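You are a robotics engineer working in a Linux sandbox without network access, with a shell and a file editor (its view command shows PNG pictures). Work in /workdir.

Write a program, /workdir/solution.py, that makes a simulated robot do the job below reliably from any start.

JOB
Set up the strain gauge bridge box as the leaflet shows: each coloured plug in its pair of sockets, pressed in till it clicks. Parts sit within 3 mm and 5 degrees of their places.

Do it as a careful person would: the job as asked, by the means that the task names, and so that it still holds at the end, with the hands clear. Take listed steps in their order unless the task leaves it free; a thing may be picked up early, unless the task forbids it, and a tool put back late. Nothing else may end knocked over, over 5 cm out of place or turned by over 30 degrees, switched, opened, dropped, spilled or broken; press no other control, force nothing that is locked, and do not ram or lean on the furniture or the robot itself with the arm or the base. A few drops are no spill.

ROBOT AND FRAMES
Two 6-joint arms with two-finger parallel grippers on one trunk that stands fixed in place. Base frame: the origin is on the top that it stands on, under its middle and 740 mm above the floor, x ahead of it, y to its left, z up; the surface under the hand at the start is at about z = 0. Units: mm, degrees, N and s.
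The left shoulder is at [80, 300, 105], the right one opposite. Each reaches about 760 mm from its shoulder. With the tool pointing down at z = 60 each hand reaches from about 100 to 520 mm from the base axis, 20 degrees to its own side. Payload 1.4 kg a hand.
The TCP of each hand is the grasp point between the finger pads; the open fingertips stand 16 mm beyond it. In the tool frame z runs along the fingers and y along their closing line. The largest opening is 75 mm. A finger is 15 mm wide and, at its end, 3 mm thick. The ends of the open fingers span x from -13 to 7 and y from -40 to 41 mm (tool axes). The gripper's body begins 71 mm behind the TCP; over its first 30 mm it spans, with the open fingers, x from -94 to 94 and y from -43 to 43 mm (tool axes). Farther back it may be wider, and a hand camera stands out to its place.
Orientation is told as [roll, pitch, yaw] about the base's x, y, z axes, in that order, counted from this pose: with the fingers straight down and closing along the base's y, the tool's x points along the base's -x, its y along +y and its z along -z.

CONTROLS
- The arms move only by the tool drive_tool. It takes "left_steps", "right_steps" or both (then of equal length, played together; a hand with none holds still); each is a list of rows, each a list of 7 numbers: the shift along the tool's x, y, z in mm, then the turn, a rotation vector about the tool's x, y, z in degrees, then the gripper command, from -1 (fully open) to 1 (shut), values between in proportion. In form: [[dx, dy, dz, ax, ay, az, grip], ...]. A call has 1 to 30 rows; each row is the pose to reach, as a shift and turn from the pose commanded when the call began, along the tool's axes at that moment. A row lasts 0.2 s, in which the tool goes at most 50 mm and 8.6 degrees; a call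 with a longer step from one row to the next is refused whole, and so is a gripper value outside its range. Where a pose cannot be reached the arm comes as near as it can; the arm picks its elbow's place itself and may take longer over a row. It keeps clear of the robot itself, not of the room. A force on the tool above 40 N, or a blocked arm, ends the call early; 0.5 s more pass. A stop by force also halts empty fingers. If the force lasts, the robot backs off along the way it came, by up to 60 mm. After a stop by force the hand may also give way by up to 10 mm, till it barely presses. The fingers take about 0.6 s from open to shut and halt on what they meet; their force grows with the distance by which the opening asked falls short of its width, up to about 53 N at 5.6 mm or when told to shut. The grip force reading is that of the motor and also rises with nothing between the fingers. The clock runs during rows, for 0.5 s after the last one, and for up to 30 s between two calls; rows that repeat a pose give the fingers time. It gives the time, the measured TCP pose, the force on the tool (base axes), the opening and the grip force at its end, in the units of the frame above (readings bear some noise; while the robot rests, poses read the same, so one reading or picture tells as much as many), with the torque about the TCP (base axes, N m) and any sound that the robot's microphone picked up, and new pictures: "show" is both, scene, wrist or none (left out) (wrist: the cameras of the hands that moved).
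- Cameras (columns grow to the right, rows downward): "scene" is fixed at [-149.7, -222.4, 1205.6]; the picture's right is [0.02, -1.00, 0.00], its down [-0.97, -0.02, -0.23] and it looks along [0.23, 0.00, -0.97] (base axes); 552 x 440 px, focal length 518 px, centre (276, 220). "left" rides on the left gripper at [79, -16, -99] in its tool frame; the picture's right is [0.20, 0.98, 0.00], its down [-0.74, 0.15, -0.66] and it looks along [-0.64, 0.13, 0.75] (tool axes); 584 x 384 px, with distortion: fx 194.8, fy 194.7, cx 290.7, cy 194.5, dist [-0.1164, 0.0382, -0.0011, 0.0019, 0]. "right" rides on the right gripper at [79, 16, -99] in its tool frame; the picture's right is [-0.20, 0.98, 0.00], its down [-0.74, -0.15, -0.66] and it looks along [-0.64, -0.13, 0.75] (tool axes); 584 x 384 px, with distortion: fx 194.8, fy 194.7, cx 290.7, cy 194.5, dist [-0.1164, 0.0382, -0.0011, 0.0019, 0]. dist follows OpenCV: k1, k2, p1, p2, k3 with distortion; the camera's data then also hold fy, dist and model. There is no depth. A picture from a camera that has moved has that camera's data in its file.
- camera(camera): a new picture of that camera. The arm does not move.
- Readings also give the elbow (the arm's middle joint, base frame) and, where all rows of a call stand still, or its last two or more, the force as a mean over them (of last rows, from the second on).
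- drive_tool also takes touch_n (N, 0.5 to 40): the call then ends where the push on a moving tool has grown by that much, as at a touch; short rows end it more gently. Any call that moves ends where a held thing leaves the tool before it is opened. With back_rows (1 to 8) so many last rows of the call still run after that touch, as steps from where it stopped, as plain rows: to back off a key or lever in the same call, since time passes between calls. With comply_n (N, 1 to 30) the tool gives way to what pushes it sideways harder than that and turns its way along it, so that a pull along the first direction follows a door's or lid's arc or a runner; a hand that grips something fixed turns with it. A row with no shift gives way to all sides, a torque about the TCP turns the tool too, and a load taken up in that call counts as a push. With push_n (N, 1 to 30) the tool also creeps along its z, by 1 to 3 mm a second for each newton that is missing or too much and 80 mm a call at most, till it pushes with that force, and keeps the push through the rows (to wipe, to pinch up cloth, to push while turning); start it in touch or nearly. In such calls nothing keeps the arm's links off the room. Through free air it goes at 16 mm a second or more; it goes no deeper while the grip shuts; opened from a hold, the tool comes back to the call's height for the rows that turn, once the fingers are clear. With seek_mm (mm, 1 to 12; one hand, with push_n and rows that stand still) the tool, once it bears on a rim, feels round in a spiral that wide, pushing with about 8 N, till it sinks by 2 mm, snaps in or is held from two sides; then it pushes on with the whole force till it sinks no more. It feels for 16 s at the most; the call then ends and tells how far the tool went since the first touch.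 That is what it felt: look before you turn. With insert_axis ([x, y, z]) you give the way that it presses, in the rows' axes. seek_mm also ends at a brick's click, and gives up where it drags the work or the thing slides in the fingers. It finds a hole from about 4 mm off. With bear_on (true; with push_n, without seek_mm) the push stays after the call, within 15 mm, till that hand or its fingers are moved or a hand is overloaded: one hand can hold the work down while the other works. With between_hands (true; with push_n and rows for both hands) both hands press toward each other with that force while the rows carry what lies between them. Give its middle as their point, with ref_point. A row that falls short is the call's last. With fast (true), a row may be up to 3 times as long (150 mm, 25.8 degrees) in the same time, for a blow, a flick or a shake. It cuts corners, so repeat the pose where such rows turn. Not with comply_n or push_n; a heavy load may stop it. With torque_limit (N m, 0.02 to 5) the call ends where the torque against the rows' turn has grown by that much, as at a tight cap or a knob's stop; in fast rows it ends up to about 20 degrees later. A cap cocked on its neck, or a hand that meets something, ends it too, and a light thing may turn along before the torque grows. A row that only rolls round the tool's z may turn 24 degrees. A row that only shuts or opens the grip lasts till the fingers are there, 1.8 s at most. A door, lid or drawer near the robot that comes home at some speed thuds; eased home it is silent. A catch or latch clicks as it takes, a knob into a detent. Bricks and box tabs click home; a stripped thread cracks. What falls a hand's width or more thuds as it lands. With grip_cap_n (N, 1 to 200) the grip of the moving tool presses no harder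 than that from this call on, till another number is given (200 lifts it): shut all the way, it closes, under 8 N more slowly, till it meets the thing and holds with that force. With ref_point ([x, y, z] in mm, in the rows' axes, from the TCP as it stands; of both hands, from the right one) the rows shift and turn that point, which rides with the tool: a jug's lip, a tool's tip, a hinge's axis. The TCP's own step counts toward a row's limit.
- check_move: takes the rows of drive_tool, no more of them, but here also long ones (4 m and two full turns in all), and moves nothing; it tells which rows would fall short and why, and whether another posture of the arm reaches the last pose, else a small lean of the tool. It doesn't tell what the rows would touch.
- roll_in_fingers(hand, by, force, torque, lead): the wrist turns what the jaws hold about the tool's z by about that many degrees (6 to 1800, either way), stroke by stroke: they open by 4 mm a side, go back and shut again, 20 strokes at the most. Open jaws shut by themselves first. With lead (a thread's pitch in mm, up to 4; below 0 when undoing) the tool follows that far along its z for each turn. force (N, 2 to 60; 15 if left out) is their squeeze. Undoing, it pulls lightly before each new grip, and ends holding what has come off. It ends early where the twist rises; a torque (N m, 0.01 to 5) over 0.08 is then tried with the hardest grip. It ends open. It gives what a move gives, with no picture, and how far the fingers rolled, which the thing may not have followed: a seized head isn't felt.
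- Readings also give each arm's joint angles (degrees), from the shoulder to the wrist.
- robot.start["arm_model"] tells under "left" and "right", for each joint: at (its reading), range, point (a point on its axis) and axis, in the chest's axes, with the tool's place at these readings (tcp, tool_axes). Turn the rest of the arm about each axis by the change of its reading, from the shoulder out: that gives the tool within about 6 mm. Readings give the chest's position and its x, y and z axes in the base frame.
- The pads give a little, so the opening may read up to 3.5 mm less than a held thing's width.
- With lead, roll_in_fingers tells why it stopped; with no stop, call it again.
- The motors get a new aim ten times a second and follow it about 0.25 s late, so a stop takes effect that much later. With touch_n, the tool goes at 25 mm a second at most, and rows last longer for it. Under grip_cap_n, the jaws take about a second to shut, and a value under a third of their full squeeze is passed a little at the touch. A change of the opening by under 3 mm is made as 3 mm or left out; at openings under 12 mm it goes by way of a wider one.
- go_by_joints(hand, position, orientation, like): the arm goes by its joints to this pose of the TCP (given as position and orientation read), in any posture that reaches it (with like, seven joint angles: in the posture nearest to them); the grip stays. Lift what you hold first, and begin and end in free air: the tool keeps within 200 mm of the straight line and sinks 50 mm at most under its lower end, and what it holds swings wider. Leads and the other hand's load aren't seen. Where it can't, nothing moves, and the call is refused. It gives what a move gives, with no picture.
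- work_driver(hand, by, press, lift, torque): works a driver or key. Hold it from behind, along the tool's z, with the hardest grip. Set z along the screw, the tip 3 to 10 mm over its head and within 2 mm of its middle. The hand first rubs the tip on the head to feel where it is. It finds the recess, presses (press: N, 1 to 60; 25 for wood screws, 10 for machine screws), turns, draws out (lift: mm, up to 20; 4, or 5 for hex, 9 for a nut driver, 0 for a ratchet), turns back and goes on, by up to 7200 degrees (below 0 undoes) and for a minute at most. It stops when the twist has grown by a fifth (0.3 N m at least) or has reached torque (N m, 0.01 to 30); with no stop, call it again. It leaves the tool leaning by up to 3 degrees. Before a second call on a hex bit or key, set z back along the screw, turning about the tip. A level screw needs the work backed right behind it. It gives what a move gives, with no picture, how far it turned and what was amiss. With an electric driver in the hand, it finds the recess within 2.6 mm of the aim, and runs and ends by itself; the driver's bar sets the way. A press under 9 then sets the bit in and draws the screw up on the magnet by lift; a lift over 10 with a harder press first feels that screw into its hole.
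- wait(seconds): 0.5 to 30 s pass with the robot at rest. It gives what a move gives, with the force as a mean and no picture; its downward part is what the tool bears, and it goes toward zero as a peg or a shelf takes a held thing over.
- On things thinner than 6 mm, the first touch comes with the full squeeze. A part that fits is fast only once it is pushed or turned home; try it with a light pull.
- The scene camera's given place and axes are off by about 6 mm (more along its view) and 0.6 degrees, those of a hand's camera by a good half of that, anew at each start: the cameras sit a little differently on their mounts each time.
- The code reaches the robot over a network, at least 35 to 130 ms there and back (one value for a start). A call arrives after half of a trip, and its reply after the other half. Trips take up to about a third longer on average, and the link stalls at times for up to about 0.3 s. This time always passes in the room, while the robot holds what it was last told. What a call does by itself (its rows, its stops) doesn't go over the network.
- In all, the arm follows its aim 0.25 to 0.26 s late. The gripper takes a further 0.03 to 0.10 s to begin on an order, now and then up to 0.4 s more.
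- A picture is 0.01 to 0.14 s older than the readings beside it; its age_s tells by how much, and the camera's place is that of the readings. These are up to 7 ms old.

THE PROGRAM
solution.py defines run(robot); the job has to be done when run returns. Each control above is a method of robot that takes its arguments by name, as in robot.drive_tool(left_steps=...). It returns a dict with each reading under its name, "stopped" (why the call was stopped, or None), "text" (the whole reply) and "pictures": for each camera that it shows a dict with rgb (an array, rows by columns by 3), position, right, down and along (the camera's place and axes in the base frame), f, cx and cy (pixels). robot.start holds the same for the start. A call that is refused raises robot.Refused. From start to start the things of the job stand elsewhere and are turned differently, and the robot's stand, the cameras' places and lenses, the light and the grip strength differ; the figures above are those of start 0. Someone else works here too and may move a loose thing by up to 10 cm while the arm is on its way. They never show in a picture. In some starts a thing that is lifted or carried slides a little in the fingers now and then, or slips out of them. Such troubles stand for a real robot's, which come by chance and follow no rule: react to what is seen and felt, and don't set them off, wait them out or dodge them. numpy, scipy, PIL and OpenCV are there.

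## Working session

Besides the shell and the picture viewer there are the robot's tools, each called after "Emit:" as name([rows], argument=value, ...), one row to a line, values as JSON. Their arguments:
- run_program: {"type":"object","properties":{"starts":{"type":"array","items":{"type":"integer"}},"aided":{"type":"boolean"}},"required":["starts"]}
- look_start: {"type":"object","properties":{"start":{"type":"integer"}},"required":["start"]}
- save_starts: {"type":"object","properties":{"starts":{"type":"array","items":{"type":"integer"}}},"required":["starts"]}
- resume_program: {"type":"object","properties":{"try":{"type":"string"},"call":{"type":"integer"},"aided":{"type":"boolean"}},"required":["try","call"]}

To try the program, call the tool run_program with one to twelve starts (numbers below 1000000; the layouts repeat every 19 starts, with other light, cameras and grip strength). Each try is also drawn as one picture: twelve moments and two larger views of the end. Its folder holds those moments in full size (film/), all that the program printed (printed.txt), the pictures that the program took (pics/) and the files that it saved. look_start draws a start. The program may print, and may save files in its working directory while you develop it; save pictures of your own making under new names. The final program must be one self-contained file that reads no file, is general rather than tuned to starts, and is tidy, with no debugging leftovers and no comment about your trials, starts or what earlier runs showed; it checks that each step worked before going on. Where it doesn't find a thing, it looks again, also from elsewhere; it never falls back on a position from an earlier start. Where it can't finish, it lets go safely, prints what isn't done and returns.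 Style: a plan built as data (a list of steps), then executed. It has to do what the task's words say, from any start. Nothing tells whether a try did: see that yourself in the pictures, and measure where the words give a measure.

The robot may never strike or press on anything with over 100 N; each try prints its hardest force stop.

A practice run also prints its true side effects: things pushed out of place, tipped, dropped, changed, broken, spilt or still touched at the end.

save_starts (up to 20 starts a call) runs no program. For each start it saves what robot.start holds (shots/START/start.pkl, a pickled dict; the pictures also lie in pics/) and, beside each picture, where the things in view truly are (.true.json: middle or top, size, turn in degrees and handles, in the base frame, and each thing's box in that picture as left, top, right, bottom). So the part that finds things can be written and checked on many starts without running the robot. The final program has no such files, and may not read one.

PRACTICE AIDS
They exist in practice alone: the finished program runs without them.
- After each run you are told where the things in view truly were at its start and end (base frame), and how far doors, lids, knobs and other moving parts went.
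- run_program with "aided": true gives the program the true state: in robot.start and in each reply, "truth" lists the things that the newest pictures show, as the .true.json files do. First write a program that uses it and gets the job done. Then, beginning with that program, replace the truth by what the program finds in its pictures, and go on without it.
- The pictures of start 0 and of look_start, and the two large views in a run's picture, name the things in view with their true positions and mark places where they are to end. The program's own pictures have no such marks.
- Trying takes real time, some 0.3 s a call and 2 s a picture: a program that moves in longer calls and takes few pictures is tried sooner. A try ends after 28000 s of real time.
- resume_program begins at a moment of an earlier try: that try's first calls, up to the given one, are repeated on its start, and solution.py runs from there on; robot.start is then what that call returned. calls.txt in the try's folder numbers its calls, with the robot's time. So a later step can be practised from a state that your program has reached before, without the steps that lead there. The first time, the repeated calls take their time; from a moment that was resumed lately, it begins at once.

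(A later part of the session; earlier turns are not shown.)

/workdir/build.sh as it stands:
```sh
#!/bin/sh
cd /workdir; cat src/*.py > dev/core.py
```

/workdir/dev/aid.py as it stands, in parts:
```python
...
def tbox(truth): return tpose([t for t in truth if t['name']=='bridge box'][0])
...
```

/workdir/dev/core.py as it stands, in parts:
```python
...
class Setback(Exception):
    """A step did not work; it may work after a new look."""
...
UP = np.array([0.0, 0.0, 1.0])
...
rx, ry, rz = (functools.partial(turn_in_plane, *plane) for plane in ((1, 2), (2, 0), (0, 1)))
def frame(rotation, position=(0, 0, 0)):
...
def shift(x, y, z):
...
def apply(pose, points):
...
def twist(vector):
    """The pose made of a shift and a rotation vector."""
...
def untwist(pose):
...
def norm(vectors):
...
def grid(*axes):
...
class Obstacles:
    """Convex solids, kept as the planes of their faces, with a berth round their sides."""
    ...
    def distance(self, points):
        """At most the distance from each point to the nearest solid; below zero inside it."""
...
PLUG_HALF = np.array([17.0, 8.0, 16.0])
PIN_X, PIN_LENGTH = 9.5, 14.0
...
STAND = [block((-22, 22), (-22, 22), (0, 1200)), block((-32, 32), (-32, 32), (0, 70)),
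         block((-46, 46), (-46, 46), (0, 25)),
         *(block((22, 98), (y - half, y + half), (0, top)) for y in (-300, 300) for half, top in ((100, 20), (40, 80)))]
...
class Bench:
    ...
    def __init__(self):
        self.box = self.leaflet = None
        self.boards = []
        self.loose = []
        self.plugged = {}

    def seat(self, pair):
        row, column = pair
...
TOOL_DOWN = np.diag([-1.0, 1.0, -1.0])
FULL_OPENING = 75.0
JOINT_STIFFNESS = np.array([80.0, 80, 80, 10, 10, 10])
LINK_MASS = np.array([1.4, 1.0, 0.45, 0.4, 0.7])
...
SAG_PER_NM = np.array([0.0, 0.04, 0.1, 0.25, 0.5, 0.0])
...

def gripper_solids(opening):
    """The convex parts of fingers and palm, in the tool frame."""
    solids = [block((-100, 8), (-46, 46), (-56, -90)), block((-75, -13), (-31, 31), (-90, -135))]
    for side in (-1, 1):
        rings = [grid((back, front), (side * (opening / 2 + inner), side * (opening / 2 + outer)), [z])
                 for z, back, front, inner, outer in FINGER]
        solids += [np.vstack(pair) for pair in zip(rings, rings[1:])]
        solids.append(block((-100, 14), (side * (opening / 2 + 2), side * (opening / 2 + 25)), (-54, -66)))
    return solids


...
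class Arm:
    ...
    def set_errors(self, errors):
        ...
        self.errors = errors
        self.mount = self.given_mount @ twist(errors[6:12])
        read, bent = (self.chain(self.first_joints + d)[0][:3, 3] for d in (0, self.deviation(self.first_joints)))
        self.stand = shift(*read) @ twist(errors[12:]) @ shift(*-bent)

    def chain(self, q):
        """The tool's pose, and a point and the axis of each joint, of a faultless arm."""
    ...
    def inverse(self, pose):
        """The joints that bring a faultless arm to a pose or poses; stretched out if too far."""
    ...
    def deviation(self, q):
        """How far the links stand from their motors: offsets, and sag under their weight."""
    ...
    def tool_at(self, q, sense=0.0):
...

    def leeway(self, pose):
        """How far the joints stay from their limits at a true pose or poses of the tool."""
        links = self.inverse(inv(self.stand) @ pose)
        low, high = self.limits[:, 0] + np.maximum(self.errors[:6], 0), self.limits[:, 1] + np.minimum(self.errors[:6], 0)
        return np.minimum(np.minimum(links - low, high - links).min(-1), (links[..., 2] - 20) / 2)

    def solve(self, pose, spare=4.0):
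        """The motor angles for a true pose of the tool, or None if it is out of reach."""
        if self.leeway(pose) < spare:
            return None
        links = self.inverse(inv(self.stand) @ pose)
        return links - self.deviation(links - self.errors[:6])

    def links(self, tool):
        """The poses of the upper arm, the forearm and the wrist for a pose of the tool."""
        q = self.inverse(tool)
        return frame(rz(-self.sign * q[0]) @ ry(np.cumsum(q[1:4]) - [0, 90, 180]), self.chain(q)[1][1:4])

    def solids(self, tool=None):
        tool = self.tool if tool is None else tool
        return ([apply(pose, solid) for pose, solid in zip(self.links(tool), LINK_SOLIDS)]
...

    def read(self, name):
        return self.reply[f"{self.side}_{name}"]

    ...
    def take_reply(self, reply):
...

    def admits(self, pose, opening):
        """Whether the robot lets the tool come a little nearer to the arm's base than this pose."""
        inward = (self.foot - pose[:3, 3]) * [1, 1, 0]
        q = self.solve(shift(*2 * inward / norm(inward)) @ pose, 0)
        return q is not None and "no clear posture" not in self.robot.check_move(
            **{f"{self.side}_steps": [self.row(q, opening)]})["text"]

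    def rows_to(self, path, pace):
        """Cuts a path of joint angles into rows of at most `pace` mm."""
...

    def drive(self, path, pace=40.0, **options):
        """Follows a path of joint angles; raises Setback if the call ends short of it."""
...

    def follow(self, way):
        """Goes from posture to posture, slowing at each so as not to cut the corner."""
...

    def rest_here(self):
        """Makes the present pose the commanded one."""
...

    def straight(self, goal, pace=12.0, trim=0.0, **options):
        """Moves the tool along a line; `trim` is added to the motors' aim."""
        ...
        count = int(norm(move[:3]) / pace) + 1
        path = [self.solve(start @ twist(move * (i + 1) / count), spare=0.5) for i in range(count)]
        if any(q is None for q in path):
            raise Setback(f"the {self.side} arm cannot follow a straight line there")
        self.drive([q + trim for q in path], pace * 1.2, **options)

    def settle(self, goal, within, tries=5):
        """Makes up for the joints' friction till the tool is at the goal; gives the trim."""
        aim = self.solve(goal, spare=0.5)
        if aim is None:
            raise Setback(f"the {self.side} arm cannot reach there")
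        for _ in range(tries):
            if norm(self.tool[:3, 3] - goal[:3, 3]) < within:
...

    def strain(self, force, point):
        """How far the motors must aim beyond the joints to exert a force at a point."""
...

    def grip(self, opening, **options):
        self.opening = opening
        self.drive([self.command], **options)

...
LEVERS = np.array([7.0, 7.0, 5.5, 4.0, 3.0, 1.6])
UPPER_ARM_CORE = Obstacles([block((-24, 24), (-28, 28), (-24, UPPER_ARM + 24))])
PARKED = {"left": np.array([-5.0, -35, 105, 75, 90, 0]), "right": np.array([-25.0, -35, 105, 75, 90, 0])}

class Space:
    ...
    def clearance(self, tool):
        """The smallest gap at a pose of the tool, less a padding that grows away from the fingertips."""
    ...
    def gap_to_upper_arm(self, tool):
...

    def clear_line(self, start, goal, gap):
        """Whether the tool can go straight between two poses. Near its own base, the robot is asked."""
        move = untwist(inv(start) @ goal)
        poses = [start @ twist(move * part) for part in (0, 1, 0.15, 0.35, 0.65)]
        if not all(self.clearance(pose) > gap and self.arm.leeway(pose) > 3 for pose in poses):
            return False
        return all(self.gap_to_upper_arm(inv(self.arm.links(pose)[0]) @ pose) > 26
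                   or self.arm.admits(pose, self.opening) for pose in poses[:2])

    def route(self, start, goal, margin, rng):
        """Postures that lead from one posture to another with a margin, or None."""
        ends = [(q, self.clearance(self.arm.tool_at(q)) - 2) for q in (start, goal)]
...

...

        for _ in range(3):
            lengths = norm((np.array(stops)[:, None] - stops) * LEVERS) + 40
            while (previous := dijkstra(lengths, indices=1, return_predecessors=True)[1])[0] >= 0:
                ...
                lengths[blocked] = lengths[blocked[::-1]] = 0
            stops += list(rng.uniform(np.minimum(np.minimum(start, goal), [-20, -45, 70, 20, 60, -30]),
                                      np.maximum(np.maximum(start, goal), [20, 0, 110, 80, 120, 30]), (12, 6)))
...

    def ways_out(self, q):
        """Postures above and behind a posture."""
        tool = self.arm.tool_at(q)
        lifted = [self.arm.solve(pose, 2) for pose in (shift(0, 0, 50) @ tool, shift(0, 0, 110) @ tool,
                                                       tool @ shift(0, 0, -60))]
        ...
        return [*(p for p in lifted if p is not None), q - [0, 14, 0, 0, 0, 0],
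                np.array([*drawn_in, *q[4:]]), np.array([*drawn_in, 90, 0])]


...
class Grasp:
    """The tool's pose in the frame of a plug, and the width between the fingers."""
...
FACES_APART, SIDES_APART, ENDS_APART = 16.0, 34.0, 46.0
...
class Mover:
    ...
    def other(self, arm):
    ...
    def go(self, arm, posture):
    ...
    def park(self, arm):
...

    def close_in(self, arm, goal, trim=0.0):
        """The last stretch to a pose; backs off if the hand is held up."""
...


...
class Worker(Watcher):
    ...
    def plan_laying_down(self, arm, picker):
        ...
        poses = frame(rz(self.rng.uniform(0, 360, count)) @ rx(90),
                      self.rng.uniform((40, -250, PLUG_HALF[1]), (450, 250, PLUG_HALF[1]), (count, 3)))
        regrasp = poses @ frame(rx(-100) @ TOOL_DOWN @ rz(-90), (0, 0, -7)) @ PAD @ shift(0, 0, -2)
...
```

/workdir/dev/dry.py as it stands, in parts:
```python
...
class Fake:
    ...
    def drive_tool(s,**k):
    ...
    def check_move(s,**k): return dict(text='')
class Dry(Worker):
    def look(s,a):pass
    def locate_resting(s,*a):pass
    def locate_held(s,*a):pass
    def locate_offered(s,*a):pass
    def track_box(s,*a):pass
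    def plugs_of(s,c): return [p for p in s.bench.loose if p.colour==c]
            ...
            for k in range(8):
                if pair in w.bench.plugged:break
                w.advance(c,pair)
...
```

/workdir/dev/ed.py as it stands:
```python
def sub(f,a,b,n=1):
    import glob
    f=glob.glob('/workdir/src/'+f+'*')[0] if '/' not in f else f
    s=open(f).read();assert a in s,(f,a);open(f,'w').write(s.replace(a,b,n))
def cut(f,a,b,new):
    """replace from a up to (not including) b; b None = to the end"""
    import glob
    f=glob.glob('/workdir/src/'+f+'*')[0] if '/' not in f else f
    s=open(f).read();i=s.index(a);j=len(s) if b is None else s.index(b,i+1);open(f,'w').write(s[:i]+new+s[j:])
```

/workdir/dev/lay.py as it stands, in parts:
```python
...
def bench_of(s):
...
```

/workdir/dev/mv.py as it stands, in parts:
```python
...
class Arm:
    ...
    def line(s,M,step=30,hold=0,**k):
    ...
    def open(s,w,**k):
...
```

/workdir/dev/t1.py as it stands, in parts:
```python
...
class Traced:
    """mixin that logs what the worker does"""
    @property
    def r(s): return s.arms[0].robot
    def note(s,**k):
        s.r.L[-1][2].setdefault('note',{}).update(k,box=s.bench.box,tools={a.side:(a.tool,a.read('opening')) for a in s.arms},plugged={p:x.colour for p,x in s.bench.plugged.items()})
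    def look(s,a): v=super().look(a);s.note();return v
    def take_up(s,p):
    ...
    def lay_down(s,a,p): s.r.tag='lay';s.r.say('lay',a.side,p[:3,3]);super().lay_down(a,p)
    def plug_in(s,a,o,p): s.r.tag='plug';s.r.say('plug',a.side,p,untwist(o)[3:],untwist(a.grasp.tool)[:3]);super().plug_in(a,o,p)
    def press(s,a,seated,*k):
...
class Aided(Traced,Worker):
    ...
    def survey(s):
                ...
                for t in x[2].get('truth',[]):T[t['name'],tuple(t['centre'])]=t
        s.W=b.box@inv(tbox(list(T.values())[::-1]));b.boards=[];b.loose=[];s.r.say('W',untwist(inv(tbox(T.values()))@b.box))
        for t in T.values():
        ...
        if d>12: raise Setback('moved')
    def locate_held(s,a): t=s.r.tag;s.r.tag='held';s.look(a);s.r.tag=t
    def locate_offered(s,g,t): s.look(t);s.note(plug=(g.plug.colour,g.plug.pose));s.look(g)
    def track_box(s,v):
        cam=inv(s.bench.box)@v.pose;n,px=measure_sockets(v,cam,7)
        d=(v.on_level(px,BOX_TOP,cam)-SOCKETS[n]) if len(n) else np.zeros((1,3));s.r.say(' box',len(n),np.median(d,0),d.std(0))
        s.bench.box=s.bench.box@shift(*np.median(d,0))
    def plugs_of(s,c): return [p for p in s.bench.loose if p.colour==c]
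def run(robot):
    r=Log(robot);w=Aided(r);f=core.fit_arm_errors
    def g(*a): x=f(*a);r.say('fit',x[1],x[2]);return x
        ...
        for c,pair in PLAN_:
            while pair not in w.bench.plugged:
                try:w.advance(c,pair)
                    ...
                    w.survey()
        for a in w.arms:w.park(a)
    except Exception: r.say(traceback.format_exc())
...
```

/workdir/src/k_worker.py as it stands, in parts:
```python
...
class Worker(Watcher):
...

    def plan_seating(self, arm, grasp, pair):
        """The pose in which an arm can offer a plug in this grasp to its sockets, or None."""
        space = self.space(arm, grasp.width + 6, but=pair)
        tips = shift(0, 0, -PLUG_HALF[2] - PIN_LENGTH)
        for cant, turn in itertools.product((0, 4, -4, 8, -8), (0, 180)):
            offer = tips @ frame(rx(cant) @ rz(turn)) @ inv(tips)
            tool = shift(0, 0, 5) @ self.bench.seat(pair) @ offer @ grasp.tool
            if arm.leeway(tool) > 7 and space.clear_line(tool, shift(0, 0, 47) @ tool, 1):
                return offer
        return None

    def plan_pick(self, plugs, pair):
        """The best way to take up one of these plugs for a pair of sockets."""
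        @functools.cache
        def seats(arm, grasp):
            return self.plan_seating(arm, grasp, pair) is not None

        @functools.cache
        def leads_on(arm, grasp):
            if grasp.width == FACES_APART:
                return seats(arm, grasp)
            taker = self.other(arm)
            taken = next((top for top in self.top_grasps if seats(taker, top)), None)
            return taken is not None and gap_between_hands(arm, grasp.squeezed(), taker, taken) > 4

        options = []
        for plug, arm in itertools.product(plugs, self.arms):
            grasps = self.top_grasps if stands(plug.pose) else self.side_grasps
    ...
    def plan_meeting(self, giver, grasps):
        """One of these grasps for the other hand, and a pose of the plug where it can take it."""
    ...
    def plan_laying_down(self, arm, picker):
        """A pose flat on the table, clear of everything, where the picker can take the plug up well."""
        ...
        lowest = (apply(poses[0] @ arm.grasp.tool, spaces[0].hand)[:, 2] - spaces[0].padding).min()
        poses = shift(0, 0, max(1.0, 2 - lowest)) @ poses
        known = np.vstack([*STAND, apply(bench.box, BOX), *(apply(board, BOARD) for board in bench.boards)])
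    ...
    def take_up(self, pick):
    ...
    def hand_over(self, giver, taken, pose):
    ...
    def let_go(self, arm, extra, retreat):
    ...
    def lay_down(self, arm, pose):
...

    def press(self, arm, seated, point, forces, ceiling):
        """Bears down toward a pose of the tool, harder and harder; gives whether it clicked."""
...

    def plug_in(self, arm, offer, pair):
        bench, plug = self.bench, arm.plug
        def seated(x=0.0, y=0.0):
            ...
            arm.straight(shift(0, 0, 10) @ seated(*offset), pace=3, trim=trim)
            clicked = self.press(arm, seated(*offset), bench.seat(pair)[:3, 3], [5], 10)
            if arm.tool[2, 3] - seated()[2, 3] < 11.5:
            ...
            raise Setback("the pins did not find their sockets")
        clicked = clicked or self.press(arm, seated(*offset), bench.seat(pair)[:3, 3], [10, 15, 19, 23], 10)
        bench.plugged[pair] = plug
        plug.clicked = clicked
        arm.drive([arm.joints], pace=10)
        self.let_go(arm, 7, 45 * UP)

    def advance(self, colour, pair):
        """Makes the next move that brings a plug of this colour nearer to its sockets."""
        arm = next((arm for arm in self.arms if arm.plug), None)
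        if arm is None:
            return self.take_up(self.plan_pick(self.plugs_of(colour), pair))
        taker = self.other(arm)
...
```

```bash
cd /workdir && python3 - <<'E'
import sys,re;sys.path.insert(0,'dev')
from ed import *
cut('c_',"    def leeway(","    def links(",'''    def leeway(self, pose):
        """How far the joints stay from their limits at a true pose or poses of the tool."""
        links = self.inverse(inv(self.stand) @ pose)
        return np.minimum(np.minimum(links - self.low, self.high - links).min(-1), (links[..., 2] - 20) / 2)

    def eased(self, pose):
        """The pose, with the fingers leaning outward where the wrist cannot bend down so far."""
        links = self.inverse(inv(self.stand) @ pose)
        bearing, lean = rz(-self.sign * links[0]), np.clip(links[3] + 3 - self.high[3], 0, 12)
        return frame(bearing @ ry(-1.4 * lean) @ bearing.T @ pose[:3, :3], pose[:3, 3])

    def solve(self, pose):
        """The motor angles for a true pose of the tool."""
        pose = self.eased(pose)
        if self.leeway(pose) < 0:
            raise Setback(f"the {self.side} arm cannot reach there")
        links = self.inverse(inv(self.stand) @ pose)
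        return links - self.deviation(links - self.errors[:6])

''')
sub('c_','''        self.mount = self.given''','''        self.low, self.high = self.limits.T + [np.maximum(errors[:6], 0), np.minimum(errors[:6], 0)]
        self.mount = self.given''')
cut('c_',"    def admits(","    def rows_to",'''    def admits(self, pose, opening):
        """Whether the robot, keeping clear of itself, lets the tool go a little beyond this pose."""
        inward = (self.foot - pose[:3, 3]) * [1, 1, 0]
        row = self.row(self.solve(shift(*(1.5 * inward / norm(inward) - UP)) @ pose), min(opening + 4, FULL_OPENING))
        return "no clear posture" not in self.robot.check_move(**{f"{self.side}_steps": [row]})["text"]

''')
cut('c_',"        path = [self.solve(start","        self.drive([q + trim","        path = [self.solve(start @ twist(move * (i + 1) / count)) for i in range(count)]\n")
cut('c_',"        aim = self.solve(goal, spare","        for _ in range(tries)","        aim = self.solve(goal)\n")
cut('c_',"    def strain(","    def grip(",'''    def torques(self, force, point):
        """The joints' torques in N m that exert a force at a point."""
        _, points, axes = self.chain(self.joints + self.errors[:6])
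        return (np.cross(apply(inv(self.stand), point) - points, force) * axes).sum(1) / 1000

''')
sub('c_',"JOINT_STIFFNESS = np.array([80.0, 80, 80, 10, 10, 10])","GIVE_PER_NM = np.array([0.72, 0.72, 0.72, 5.7, 5.7, 5.7])")
cut('h_',"    def clear_line(","    def route(",'''    def clear_line(self, start, goal, gap):
        """Whether the tool can go straight between two poses. Near the robot itself, the robot is asked."""
        arm, move = self.arm, untwist(inv(start) @ goal)
        poses = [arm.eased(start @ twist(move * part)) for part in (0, 1, 0.15, 0.35, 0.65)]
        if not all(self.clearance(pose) > gap and arm.leeway(pose) > 2 for pose in poses):
            return False
        return all(self.gap_to_upper_arm(inv(arm.links(pose)[0]) @ pose) > 26
                   and STAND_OBSTACLES.distance(apply(pose, self.hand)).min() > 45
                   or arm.admits(pose, self.opening) for pose in poses[:2])

''')
sub('h_','PARKED = ','STAND_OBSTACLES = Obstacles(STAND)\nPARKED = ')
s=open('src/k_worker.py').read()
s=re.sub(r'(\.solve\(.*), 0\)',r'\1)',s);open('src/k_worker.py','w').write(s)
cut('k_',"    def plan_seating(","    def plan_pick(",'''    def plan_seating(self, arm, grasp, pair):
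        """The pose in which an arm can offer a plug in this grasp to its sockets, or None."""
        if grasp.width != FACES_APART or grasp.tool[2, 2] > -0.7:
            return None
        space = self.space(arm, grasp.width + 6, but=pair)
        tips = shift(0, 0, -PLUG_HALF[2] - PIN_LENGTH)
        for cant, turn in itertools.product((0, 4, -4, 8, -8), (0, 180)):
            offer = tips @ frame(rx(cant) @ rz(turn)) @ inv(tips)
            tool = shift(0, 0, 5) @ self.bench.seat(pair) @ offer @ grasp.tool
            if arm.leeway(tool) > 1 and space.clear_line(tool, shift(0, 0, 47) @ tool, 1):
                return offer
        return None

    def plan_push(self, pair):
        """The most upright pose in which shut fingers can bear on the top of a plug."""
        top = self.bench.seat(pair) @ shift(0, 0, PLUG_HALF[2])
        leans = grid((0, 6, -6, 12, -12), range(-32, 33, 8), range(0, 360, 30))
        tools = top @ frame(rx(leans[:, 0]) @ ry(leans[:, 1]) @ TOOL_DOWN @ rz(leans[:, 2])) @ shift(0, 0, -16)
        spaces = [self.space(arm, 0, but=pair) for arm in self.arms]
        options = [(norm(lean[:2]) + 6 * bool(lean[2] % 180) + 40 / leeway, space, tool) for space in spaces
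                   for lean, tool, leeway in zip(leans, tools, space.arm.leeway(tools)) if leeway > 0.5]
        for _, space, tool in sorted(options, key=lambda option: option[0]):
            if space.clear_line(tool, shift(0, 0, 40) @ tool, 3):
                return space.arm, tool
        raise Setback("no hand can press on the plug")

''')
cut('k_',"    def press(","    def plug_in(",'''    def press(self, arm, seated, point, forces):
        """Bears down toward a pose of the tool, harder and harder; gives whether it clicked."""
        arm.sounds.clear()
        torques = np.zeros(6)
        for force in forces:
            height = arm.tool_at(arm.joints - SAG_PER_NM * torques)[2, 3] - seated[2, 3]
            if height < -6 or arm.heard_click:
                break
            torques = arm.torques(-force * UP, point)
            aim = arm.solve(shift(0, 0, min(height, 10)) @ seated) + (GIVE_PER_NM + SAG_PER_NM) * torques
            arm.drive([aim], pace=6, may_fall_short=True)
        return arm.heard_click

    def push_home(self, pair):
        """Presses on the top of a plug that stands in its sockets."""
        arm, tool = self.plan_push(pair)
        self.park(self.other(arm))
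        arm.opening = 0
        self.go(arm, arm.solve(shift(0, 0, 40) @ tool))
        arm.straight(shift(0, 0, 15) @ tool)
        trim = arm.settle(shift(0, 0, 15) @ tool, 1.0)
        arm.straight(shift(0, 0, 6) @ tool, pace=3, trim=trim)
        if self.press(arm, tool, apply(tool, 16 * UP), [6, 14, 20, 25, 29, 33]):
            self.bench.clicked.add(pair)
        arm.drive([arm.joints], pace=10)
        arm.straight(shift(0, 0, 40) @ tool)

''')
sub('k_',", [5], 10)",", [5])")
sub('k_',"[10, 15, 19, 23], 10)","[10, 15, 19, 23, 27])")
sub('k_',"        plug.clicked = clicked\n","        if clicked:\n            bench.clicked.add(pair)\n")
sub('b_',"        self.plugged = {}\n","        self.plugged = {}\n        self.clicked = set()\n")
cut('k_',"        if arm is None:\n            return self.take_up",None,'''        if pair in self.bench.plugged:
            return self.push_home(pair)
        if arm is None:
            return self.take_up(self.plan_pick(self.plugs_of(colour), pair))
        if (offer := self.plan_seating(arm, arm.grasp, pair)) is not None:
            return self.plug_in(arm, offer, pair)
        seating = (top for top in self.top_grasps if self.plan_seating(self.other(arm), top, pair) is not None)
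        if meeting := self.plan_meeting(arm, seating):
            return self.hand_over(arm, *meeting)
        picker = max(self.arms, key=lambda arm: norm(arm.foot - self.bench.seat(pair)[:3, 3]))
        if (pose := self.plan_laying_down(arm, picker)) is not None:
            return self.lay_down(arm, pose)
        if meeting := self.plan_meeting(arm, sorted(self.side_grasps, key=lambda grasp: grasp.cost)[:100]):
            return self.hand_over(arm, *meeting)
        raise Setback("there is no room to change the grip")


''')
sub('k_','''        poses = shift(0, 0, max(1.0, 2 - lowest))''','''        if lowest < -5:
            return None
        poses = shift(0, 0, max(1.0, 2 - lowest))''')
cut('c_',"    def drive(","    def follow(",'''    def drive(self, path, pace=40.0, may_fall_short=False):
        """Follows a path of joint angles; raises Setback if a call ends short of it."""
        rows = self.rows_to(path, pace)
        for first in range(0, len(rows), 20):
            part = rows[first:first + 20]
            self.take_reply(self.robot.drive_tool(**{f"{self.side}_steps": [self.row(q, self.opening) for q in part]}))
            self.command = part[-1]
            short = [text for key, text in self.reply.items() if "out of reach" in key]
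            reason = self.reply["stopped"] or short and short[0]
            if reason:
                self.rest_here()
                if may_fall_short:
                    return
                raise Setback(f"the {self.side} arm stopped: {reason}")

''')
sub('c_',"trim=0.0, **options):","trim=0.0):");sub('c_',"pace * 1.2, **options)","pace * 1.2)")
sub('c_',"opening, **options):","opening):");sub('c_',"[self.command], **options)","[self.command])")
sub('c_','''    def read(self''','''    @property
    def heard_click(self):
        return any("snap" in sound or "click" in sound for sound in self.sounds)

    def read(self''')
cut('dev/t1.py',"    def locate_held","    def locate_offered",'''    def locate_held(s,a):
        t=s.r.tag;s.r.tag='held';s.look(a);s.r.tag=t
        if a.read('opening')<a.grasp.width-5: raise Setback('lost')
        P=a.tool@inv(a.grasp.tool);c=[(apply(inv(P)@s.W,x['centre'])+7*UP,x) for x in s.r.truth if x['name'].startswith(a.plug.colour)]
        if c:
            d,x=min(c,key=lambda x:norm(x[0]))
            if norm(d)>3.5: s.r.say('  HELD off',d,x)
            if 3.5<norm(d[[0,2]])<20: a.grasp=Grasp(shift(-d[0],0,-d[2])@a.grasp.tool,a.grasp.width)
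''')
cut('dev/t1.py',"            while pair not in","        for a in w.arms:w.park",'''            for k in range(9):
                if pair in w.bench.clicked:break
                try:w.advance(c,pair)
                except Setback as e:
                    r.say('SETBACK',e);bad+=1
                    if bad>5:raise
                    for a in w.arms:
                        if a.plug and a.read('opening')<a.grasp.width-5:a.plug=a.grasp=None
                    if not any(a.plug for a in w.arms):w.survey()
''')
sub('dev/t1.py',"    def press(","    def push_home(s,p): s.r.tag='push';s.r.say('push',p);super().push_home(p)\n    def press(")
sub('dev/t1.py',"s.W=b.box@inv(tbox(list(T.values())[::-1]));","\n        if not hasattr(s,'W'):s.W=np.eye(4)\n        b.box=tbox(list(T.values())[::-1]);")
sub('dev/t1.py',"        \n        if not has","        if not has")
E
./build.sh; printf "import sys;sys.path.insert(0,'/workdir/dev')\nfrom t1 import run\n" > solution.py; grep -n "solve(" src/k_worker.py | cut -c1-130 | head -12; (python3 dev/dry.py 17 0 1 & python3 dev/dry.py 16 3 10; wait)
```

```text
157:        self.go(arm, arm.solve(above(50)))
171:        self.go(giver, giver.solve(pose @ giver.grasp.tool))
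174:        self.go(taker, taker.solve(pose @ taken.tool @ shift(0, 0, -60)))
196:        self.go(arm, arm.solve(shift(0, 0, 50) @ tool))
213:            aim = arm.solve(shift(0, 0, min(height, 10)) @ seated) + (GIVE_PER_NM + SAG_PER_NM) * torques
222:        self.go(arm, arm.solve(shift(0, 0, 40) @ tool))
237:        self.go(arm, arm.solve(shift(0, 0, 52) @ seated()))
250:            arm.drive([arm.solve(shift(0, 0, 24) @ seated())], pace=8)
Traceback (most recent call last):
  File "/workdir/dev/dry.py", line 38, in <module>
    w.advance(c,pair)
    ~~~~~~~~~^^^^^^^^
  File "/workdir/dev/core.py", line 1193, in advance
    return self.take_up(self.plan_pick(self.plugs_of(colour), pair))
           ~~~~~~~~~~~~^^^^^^^^^^^^^^^^^^^^^^^^^^^^^^^^^^^^^^^^^^^^^
  File "/workdir/dev/dry.py", line 27, in take_up
    def take_up(s,p): s.o+=f'{p.arm.side[0]}{ {16:"W",34:"N",46:"L"}[p.grasp.width]}{p.grasp.cost:.0f}/{p.opening-p.grasp.width:.0f}';super().take_up(p)
                                                                                                                                      ~~~~~~~~~~~~~~~^^^
  File "/workdir/dev/core.py", line 1084, in take_up
    self.go(arm, arm.solve(above(50)))
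    ~~~~~~~^^^^^^^^^^^^^^^^^^^^^^^^^^^
  File "/workdir/dev/core.py", line 800, in go
    way = self.way(arm, posture)
  File "/workdir/dev/core.py", line 796, in way
    return space.route(arm.command, posture, 22, self.rng) or space.route(arm.command, posture, 10, self.rng)
           ~~~~~~~~~~~^^^^^^^^^^^^^^^^^^^^^^^^^^^^^^^^^^^^
  File "/workdir/dev/core.py", line 690, in route
    stops = [start, goal, *self.ways_out(start), *self.ways_out(goal)]
                           ~~~~~~~~~~~~~^^^^^^^
  File "/workdir/dev/core.py", line 716, in ways_out
    lifted = [self.arm.solve(pose, 2) for pose in (shift(0, 0, 50) @ tool, shift(0, 0, 110) @ tool,
              ~~~~~~~~~~~~~~^^^^^^^^^
TypeError: Arm.solve() takes 2 positional arguments but 3 were given
Traceback (most recent call last):
  File "/workdir/dev/dry.py", line 38, in <module>
    w.advance(c,pair)
    ~~~~~~~~~^^^^^^^^
  File "/workdir/dev/core.py", line 1193, in advance
    return self.take_up(self.plan_pick(self.plugs_of(colour), pair))
           ~~~~~~~~~~~~^^^^^^^^^^^^^^^^^^^^^^^^^^^^^^^^^^^^^^^^^^^^^
  File "/workdir/dev/dry.py", line 27, in take_up
    def take_up(s,p): s.o+=f'{p.arm.side[0]}{ {16:"W",34:"N",46:"L"}[p.grasp.width]}{p.grasp.cost:.0f}/{p.opening-p.grasp.width:.0f}';super().take_up(p)
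                                                                                                                                      ~~~~~~~~~~~~~~~^^^
  File "/workdir/dev/core.py", line 1084, in take_up
    self.go(arm, arm.solve(above(50)))
    ~~~~~~~^^^^^^^^^^^^^^^^^^^^^^^^^^^
  File "/workdir/dev/core.py", line 800, in go
    way = self.way(arm, posture)
  File "/workdir/dev/core.py", line 796, in way
    return space.route(arm.command, posture, 22, self.rng) or space.route(arm.command, posture, 10, self.rng)
           ~~~~~~~~~~~^^^^^^^^^^^^^^^^^^^^^^^^^^^^^^^^^^^^
  File "/workdir/dev/core.py", line 690, in route
    stops = [start, goal, *self.ways_out(start), *self.ways_out(goal)]
                           ~~~~~~~~~~~~~^^^^^^^
  File "/workdir/dev/core.py", line 716, in ways_out
    lifted = [self.arm.solve(pose, 2) for pose in (shift(0, 0, 50) @ tool, shift(0, 0, 110) @ tool,
              ~~~~~~~~~~~~~~^^^^^^^^^
TypeError: Arm.solve() takes 2 positional arguments but 3 were given
```

```bash
cd /workdir && python3 - <<'E'
import sys,re;sys.path.insert(0,'dev')
from ed import *
cut('h_',"        tool = self.arm.tool_at(q)\n        lifted","                np.array([*drawn_in",'''        arm, tool = self.arm, self.arm.tool_at(q)
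        lifted = shift(0, 0, 50) @ tool, shift(0, 0, 110) @ tool, tool @ shift(0, 0, -60)
        drawn_in = [q[0], min(q[1] - 5, -20), 105, 65]
        return [*(arm.solve(pose) for pose in lifted if arm.leeway(arm.eased(pose)) > 2), q - [0, 14, 0, 0, 0, 0],
''')
E
./build.sh;(python3 dev/dry.py 17 0 1 & python3 dev/dry.py 16 3 10; wait) 2>&1 | tail -n 8
```

```text
16 382s cpu5  bla:lW0/16 blu:rW0/16 yel:lL13/7H141 whi:rN0/16H162 bla:rN0/16H162 gre:lN1/16H154 red:rN0/16H162 ora:lW1/16 bla:lN2/16H152 red:rW0/16 whi:lN1/16H131
17 487s cpu12  bla:rN0/16H162 blu:rW0/16 yel:rN1/16_lN0/16H131 whi:lN0/16H131 bla:rW0/16 gre:lN2/16H160 red:rW0/16 ora:rW1/16 bla:rN1/16H121 red:rN1/16_lN1/16H154 whi:rN0/16_lN0/16_lN0/16_lN0/16_
3 429s cpu11  bla:rN0/16H159 blu:rW0/16 yel:lN1/16H148 whi:lN0/16H131 bla:rW0/16 gre:rN1/16H162 red:rW0/16 ora:rW0/16 bla:rN2/16H121 red:rN7/9_lN0/16H124 whi:rL9/16_lN0/16H124
0 457s cpu10  bla:rW0/16 blu:rW0/16 yel:rL9/16_lN0/16H124 whi:lN3/12H152 bla:lN1/16H128 gre:lN1/16H128 red:rW0/16 ora:rW0/16 bla:rN2/16H125 red:rN0/16_lN0/16H124 whi:rN0/16_lN0/16H124
10 414s cpu9  bla:lW0/16 blu:rW0/16 yel:rN5/16_lN0/16H154 whi:lN2/16H131 bla:lN1/16H206 gre:rN6/16H128 red:rW0/16 ora:rW2/16 bla:rN1/9_lN0/16H131 red:rN1/16H123 whi:rN3/12H129
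1 437s cpu6  bla:rW0/16 blu:rW2/16 yel:lN0/16H205 whi:lN1/16H171 bla:rN3/16H184 gre:rN4/9H148 red:rW4/16 ora:rW0/16 bla:rN1/16H156!!the left arm cannot reach there!! red:rL9/16_lN0/16H205 whi:rN2/16_lN0/16H205
```

```bash
cd /workdir && python3 - <<'E'
import sys,re;sys.path.insert(0,'dev')
from ed import *
sub('c_',"""        return np.minimum(np.minimum(links - self.low, self.high - links).min(-1), (links[..., 2] - 20) / 2)""","""        short_of_stretched = ((links[..., 2] - 14) / 10) ** 2 - 0.2
        return np.minimum(np.minimum(links - self.low, self.high - links).min(-1), short_of_stretched)""")
sub('h_',"""        lifted = shift(0, 0, 50) @ tool, shift(0, 0, 110) @ tool, tool @ shift(0, 0, -60)
""","""        lifted = [*(shift(*rz(-arm.sign * q[0]) @ step) @ tool for step in ((0, 0, 50), (0, 0, 110), (35, 0, 50))),
                  tool @ shift(0, 0, -60)]
""")
cut('k_',"        for cant, turn in","    def plan_push",'''        for hover, cant, turn in itertools.product((52, 28), (0, 4, -4, 8, -8), (0, 180)):
            offer = tips @ frame(rx(cant) @ rz(turn)) @ inv(tips)
            low, high = (shift(0, 0, z) @ self.bench.seat(pair) @ offer @ grasp.tool for z in (5, hover))
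            if arm.leeway(low) > 1 and space.clear_line(low, high, 1):
                return offer, hover
        return None

''')
sub('k_','The pose in which an arm can offer a plug in this grasp to its sockets, or None.','The pose in which an arm can offer a plug in this grasp to its sockets and from how high, or None.')
sub('k_',"def plug_in(self, arm, offer, pair)","def plug_in(self, arm, pair, offer, hover)")
sub('k_',"shift(0, 0, 52) @ seated()","shift(0, 0, hover) @ seated()")
sub('k_',"self.let_go(arm, 7, 45 * UP)","self.let_go(arm, 7, (hover - 4) * UP)")
sub('k_',"""        if (offer := self.plan_seating(arm, arm.grasp, pair)) is not None:
            return self.plug_in(arm, offer, pair)""","""        if seating := self.plan_seating(arm, arm.grasp, pair):
            return self.plug_in(arm, pair, *seating)""")
sub('k_',"seating = (top for top in self.top_grasps if self.plan_seating(self.other(arm), top, pair) is not None)","tops = (top for top in self.top_grasps if self.plan_seating(self.other(arm), top, pair))")
sub('k_',"self.plan_meeting(arm, seating)","self.plan_meeting(arm, tops)")
s=open('src/k_worker.py').read().replace("shift(0, 0, 40) @ tool","shift(0, 0, 22) @ tool");open('src/k_worker.py','w').write(s)
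sub('dev/t1.py',"def plug_in(s,a,o,p)","def plug_in(s,a,p,o,h)");sub('dev/t1.py',"plug_in(a,o,p)","plug_in(a,p,o,h)")
sub('dev/dry.py',"                if pair in w.bench.plugged:break","                if pair in w.bench.plugged:w.o+='p'+w.plan_push(pair)[0].side[0];break")
E
./build.sh;(python3 dev/dry.py 17 0 1 2 4 5 6 7 8 & python3 dev/dry.py 16 3 10 9 11 12 13 14 15 18; wait) 2>&1 | grep '!!\|_.*_.*_.*_.*_.*_\|^17\|^12\|Err'
```

```text
17 455s cpu9  bla:rN0/16H162pr blu:rW0/16pr yel:rN1/16_lN1/16H154!!the left arm has no free way!! whi:lN0/16H131pr bla:rW0/16pr gre:lN2/16H160pr red:rW0/16pr ora:rW1/16pr bla:rN1/16H121pr red:rN1/16_lN0/16H124pr whi:rN0/16_lN0/16H124pr
12 449s cpu9  bla:rW0/16pr blu:rW2/16pr yel:lN0/16H205pr whi:rN0/16_lN0/16H205pr bla:rN0/16H175pr gre:lN0/16H205pr red:rW4/16pr ora:rW0/16pr bla:lN2/16_lN0/16H205pr red:rN1/16_lN0/16H205pr whi:rN1/16_lN0/16H205pr
18 453s cpu13  bla:lN0/16H131pr blu:rW0/16pr yel:rN0/16_lN0/16H131pr whi:lN1/16H148pr bla:rW0/16pr gre:rN1/12_lN0/16H131pr red:rW0/16pr ora:rW0/16pr bla:rN1/16_lN0/16H131pr red:rN7/16_lN0/16H124pr whi:rN2/16_lN1/16H206!!the left arm has no free way!!
8 328s cpu12  bla:lW0/16pr blu:rW0/16pr yel:rN1/16H120pr whi:rN1/16_lN1/16!!the left arm has no free way!! bla:rN4/12H162pr gre:rN0/16H162pr red:rW0/16pr ora:rW3/16pr bla:rN6/12H121pr red:rN4/12H162pr whi:lN1/16!!the left arm has no free way!!
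```

```bash
cd /workdir && cat > dev/why.py <<'E'
import sys;A=sys.argv[1:];sys.argv=sys.argv[:1]
exec(open('/workdir/dev/dry.py').read())
import traceback
for n in map(int,A):
    r=Fake(n);w=Dry(r);w.bench=bench_of(n);w.o=''
    for a in w.arms:a.drive([PARKED[a.side]])
    try:
        for c,pair in PLAN_:
            while pair not in w.bench.plugged: w.advance(c,pair)
            w.plan_push(pair)
    except Setback as e:
        tb=sys.exc_info()[2];print([f.line[:60] for f in traceback.extract_tb(tb)][-3:-1])
        while tb.tb_next: tb=tb.tb_next
        L=tb.tb_frame.f_locals;a=L['arm'];sp=w.space(a,a.grasp.width if a.plug else max(a.opening,a.read('opening')),a.grasp,other_tool=w.other(a).tool)
        for p in a.command,L['posture']:
            print(p,round(sp.clearance(a.tool_at(p))),a.tool_at(p)[:3,3],[[round(sp.clearance(a.tool_at(p+(q-p)*f))) for f in(.1,.3,.6,1)] for q in sp.ways_out(p)])
E
python3 dev/why.py 17 18 8
```

```text
['', 'self.go(giver, giver.solve(pose @ giver.grasp.tool))']
[119.82 -12.05 130.45  66.18  98.65 -58.93] 19 [ 33.52 125.69  70.79] [[19, 19, 19, 19], [19, 19, 16, 20], [17, 14, 11, 13], [19, 18, 19, 22], [18, 16, 16, 26], [21, 16, 11, -9], [21, 16, 14, 11]]
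[ 17.18  19.47 107.12  41.31  21.64  62.8 ] 48 [336.88  38.14 154.37] [[49, 49, 49, 50], [49, 48, 48, 67], [48, 45, 40, 36], [49, 53, 67, 81], [50, 51, 53, 77], [52, 73, 126, 115], [55, 69, 78, 101]]
['', 'self.go(giver, giver.solve(pose @ giver.grasp.tool))']
[124.09  -6.79 130.02  66.02 107.63 -60.23] 29 [ 39.76 112.97  70.21] [[29, 29, 29, 27], [28, 26, 28, 33], [27, 28, 25, 14], [30, 31, 37, 43], [27, 28, 37, 28], [28, 21, 7, -15], [28, 26, 24, 25]]
[  7.28  10.32 102.86  64.64  26.33  57.84] 124 [334.63  98.36 208.08] [[129, 136, 143, 140], [135, 143, 138, 124], [129, 136, 140, 129], [128, 135, 123, 106], [131, 140, 146, 146], [137, 146, 146, 130], [133, 125, 110, 101]]
['', 'self.go(arm, arm.solve(above(50)))']
[ -5. -35. 105.  75.  90.   0.] 79 [239.84 315.56 240.05] [[81, 83, 85, 84], [83, 90, 97, 104], [82, 86, 91, 95], [80, 80, 80, 79], [79, 79, 80, 80], [81, 86, 92, 102], [81, 86, 92, 102]]
[123.74  -1.8  125.61  68.5  105.55 -49.48] 22 [ 30.83 115.64  70.21] [[23, 25, 24, 26], [25, 25, 25, 36], [24, 23, 16, 7], [24, 29, 30, 32], [24, 25, 25, 34], [24, 13, 2, -9], [24, 18, 17, 20]]
```

```bash
cd /workdir && python3 - <<'E'
import sys,re;sys.path.insert(0,'dev')
from ed import *
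sub('k_',"(40, -250, PLUG_HALF[1])","(110, -250, PLUG_HALF[1])")
cut('h_',"            stops += list(rng.uniform","        return None",'''            swung = [np.r_[(a[0] + b[0]) / 2, a[1] - 14, a[2:]] for a, b in ((start, goal), (goal, start))]
            around = np.array([start, goal, *swung, PARKED[self.arm.side]] * 4)
            stops += list(np.clip(rng.normal(around, 80 / LEVERS), *(self.arm.limits + [4, -4]).T))
''')
sub('h_',"for _ in range(3):\n            lengths","for _ in range(4):\n            lengths")
E
./build.sh;(python3 dev/dry.py 17 0 1 2 4 5 6 7 8 & python3 dev/dry.py 16 3 10 9 11 12 13 14 15 18; wait) 2>&1 | grep '!!\|_.*_.*_.*_.*_.*_\|Err'
```

```text
(no output)
```

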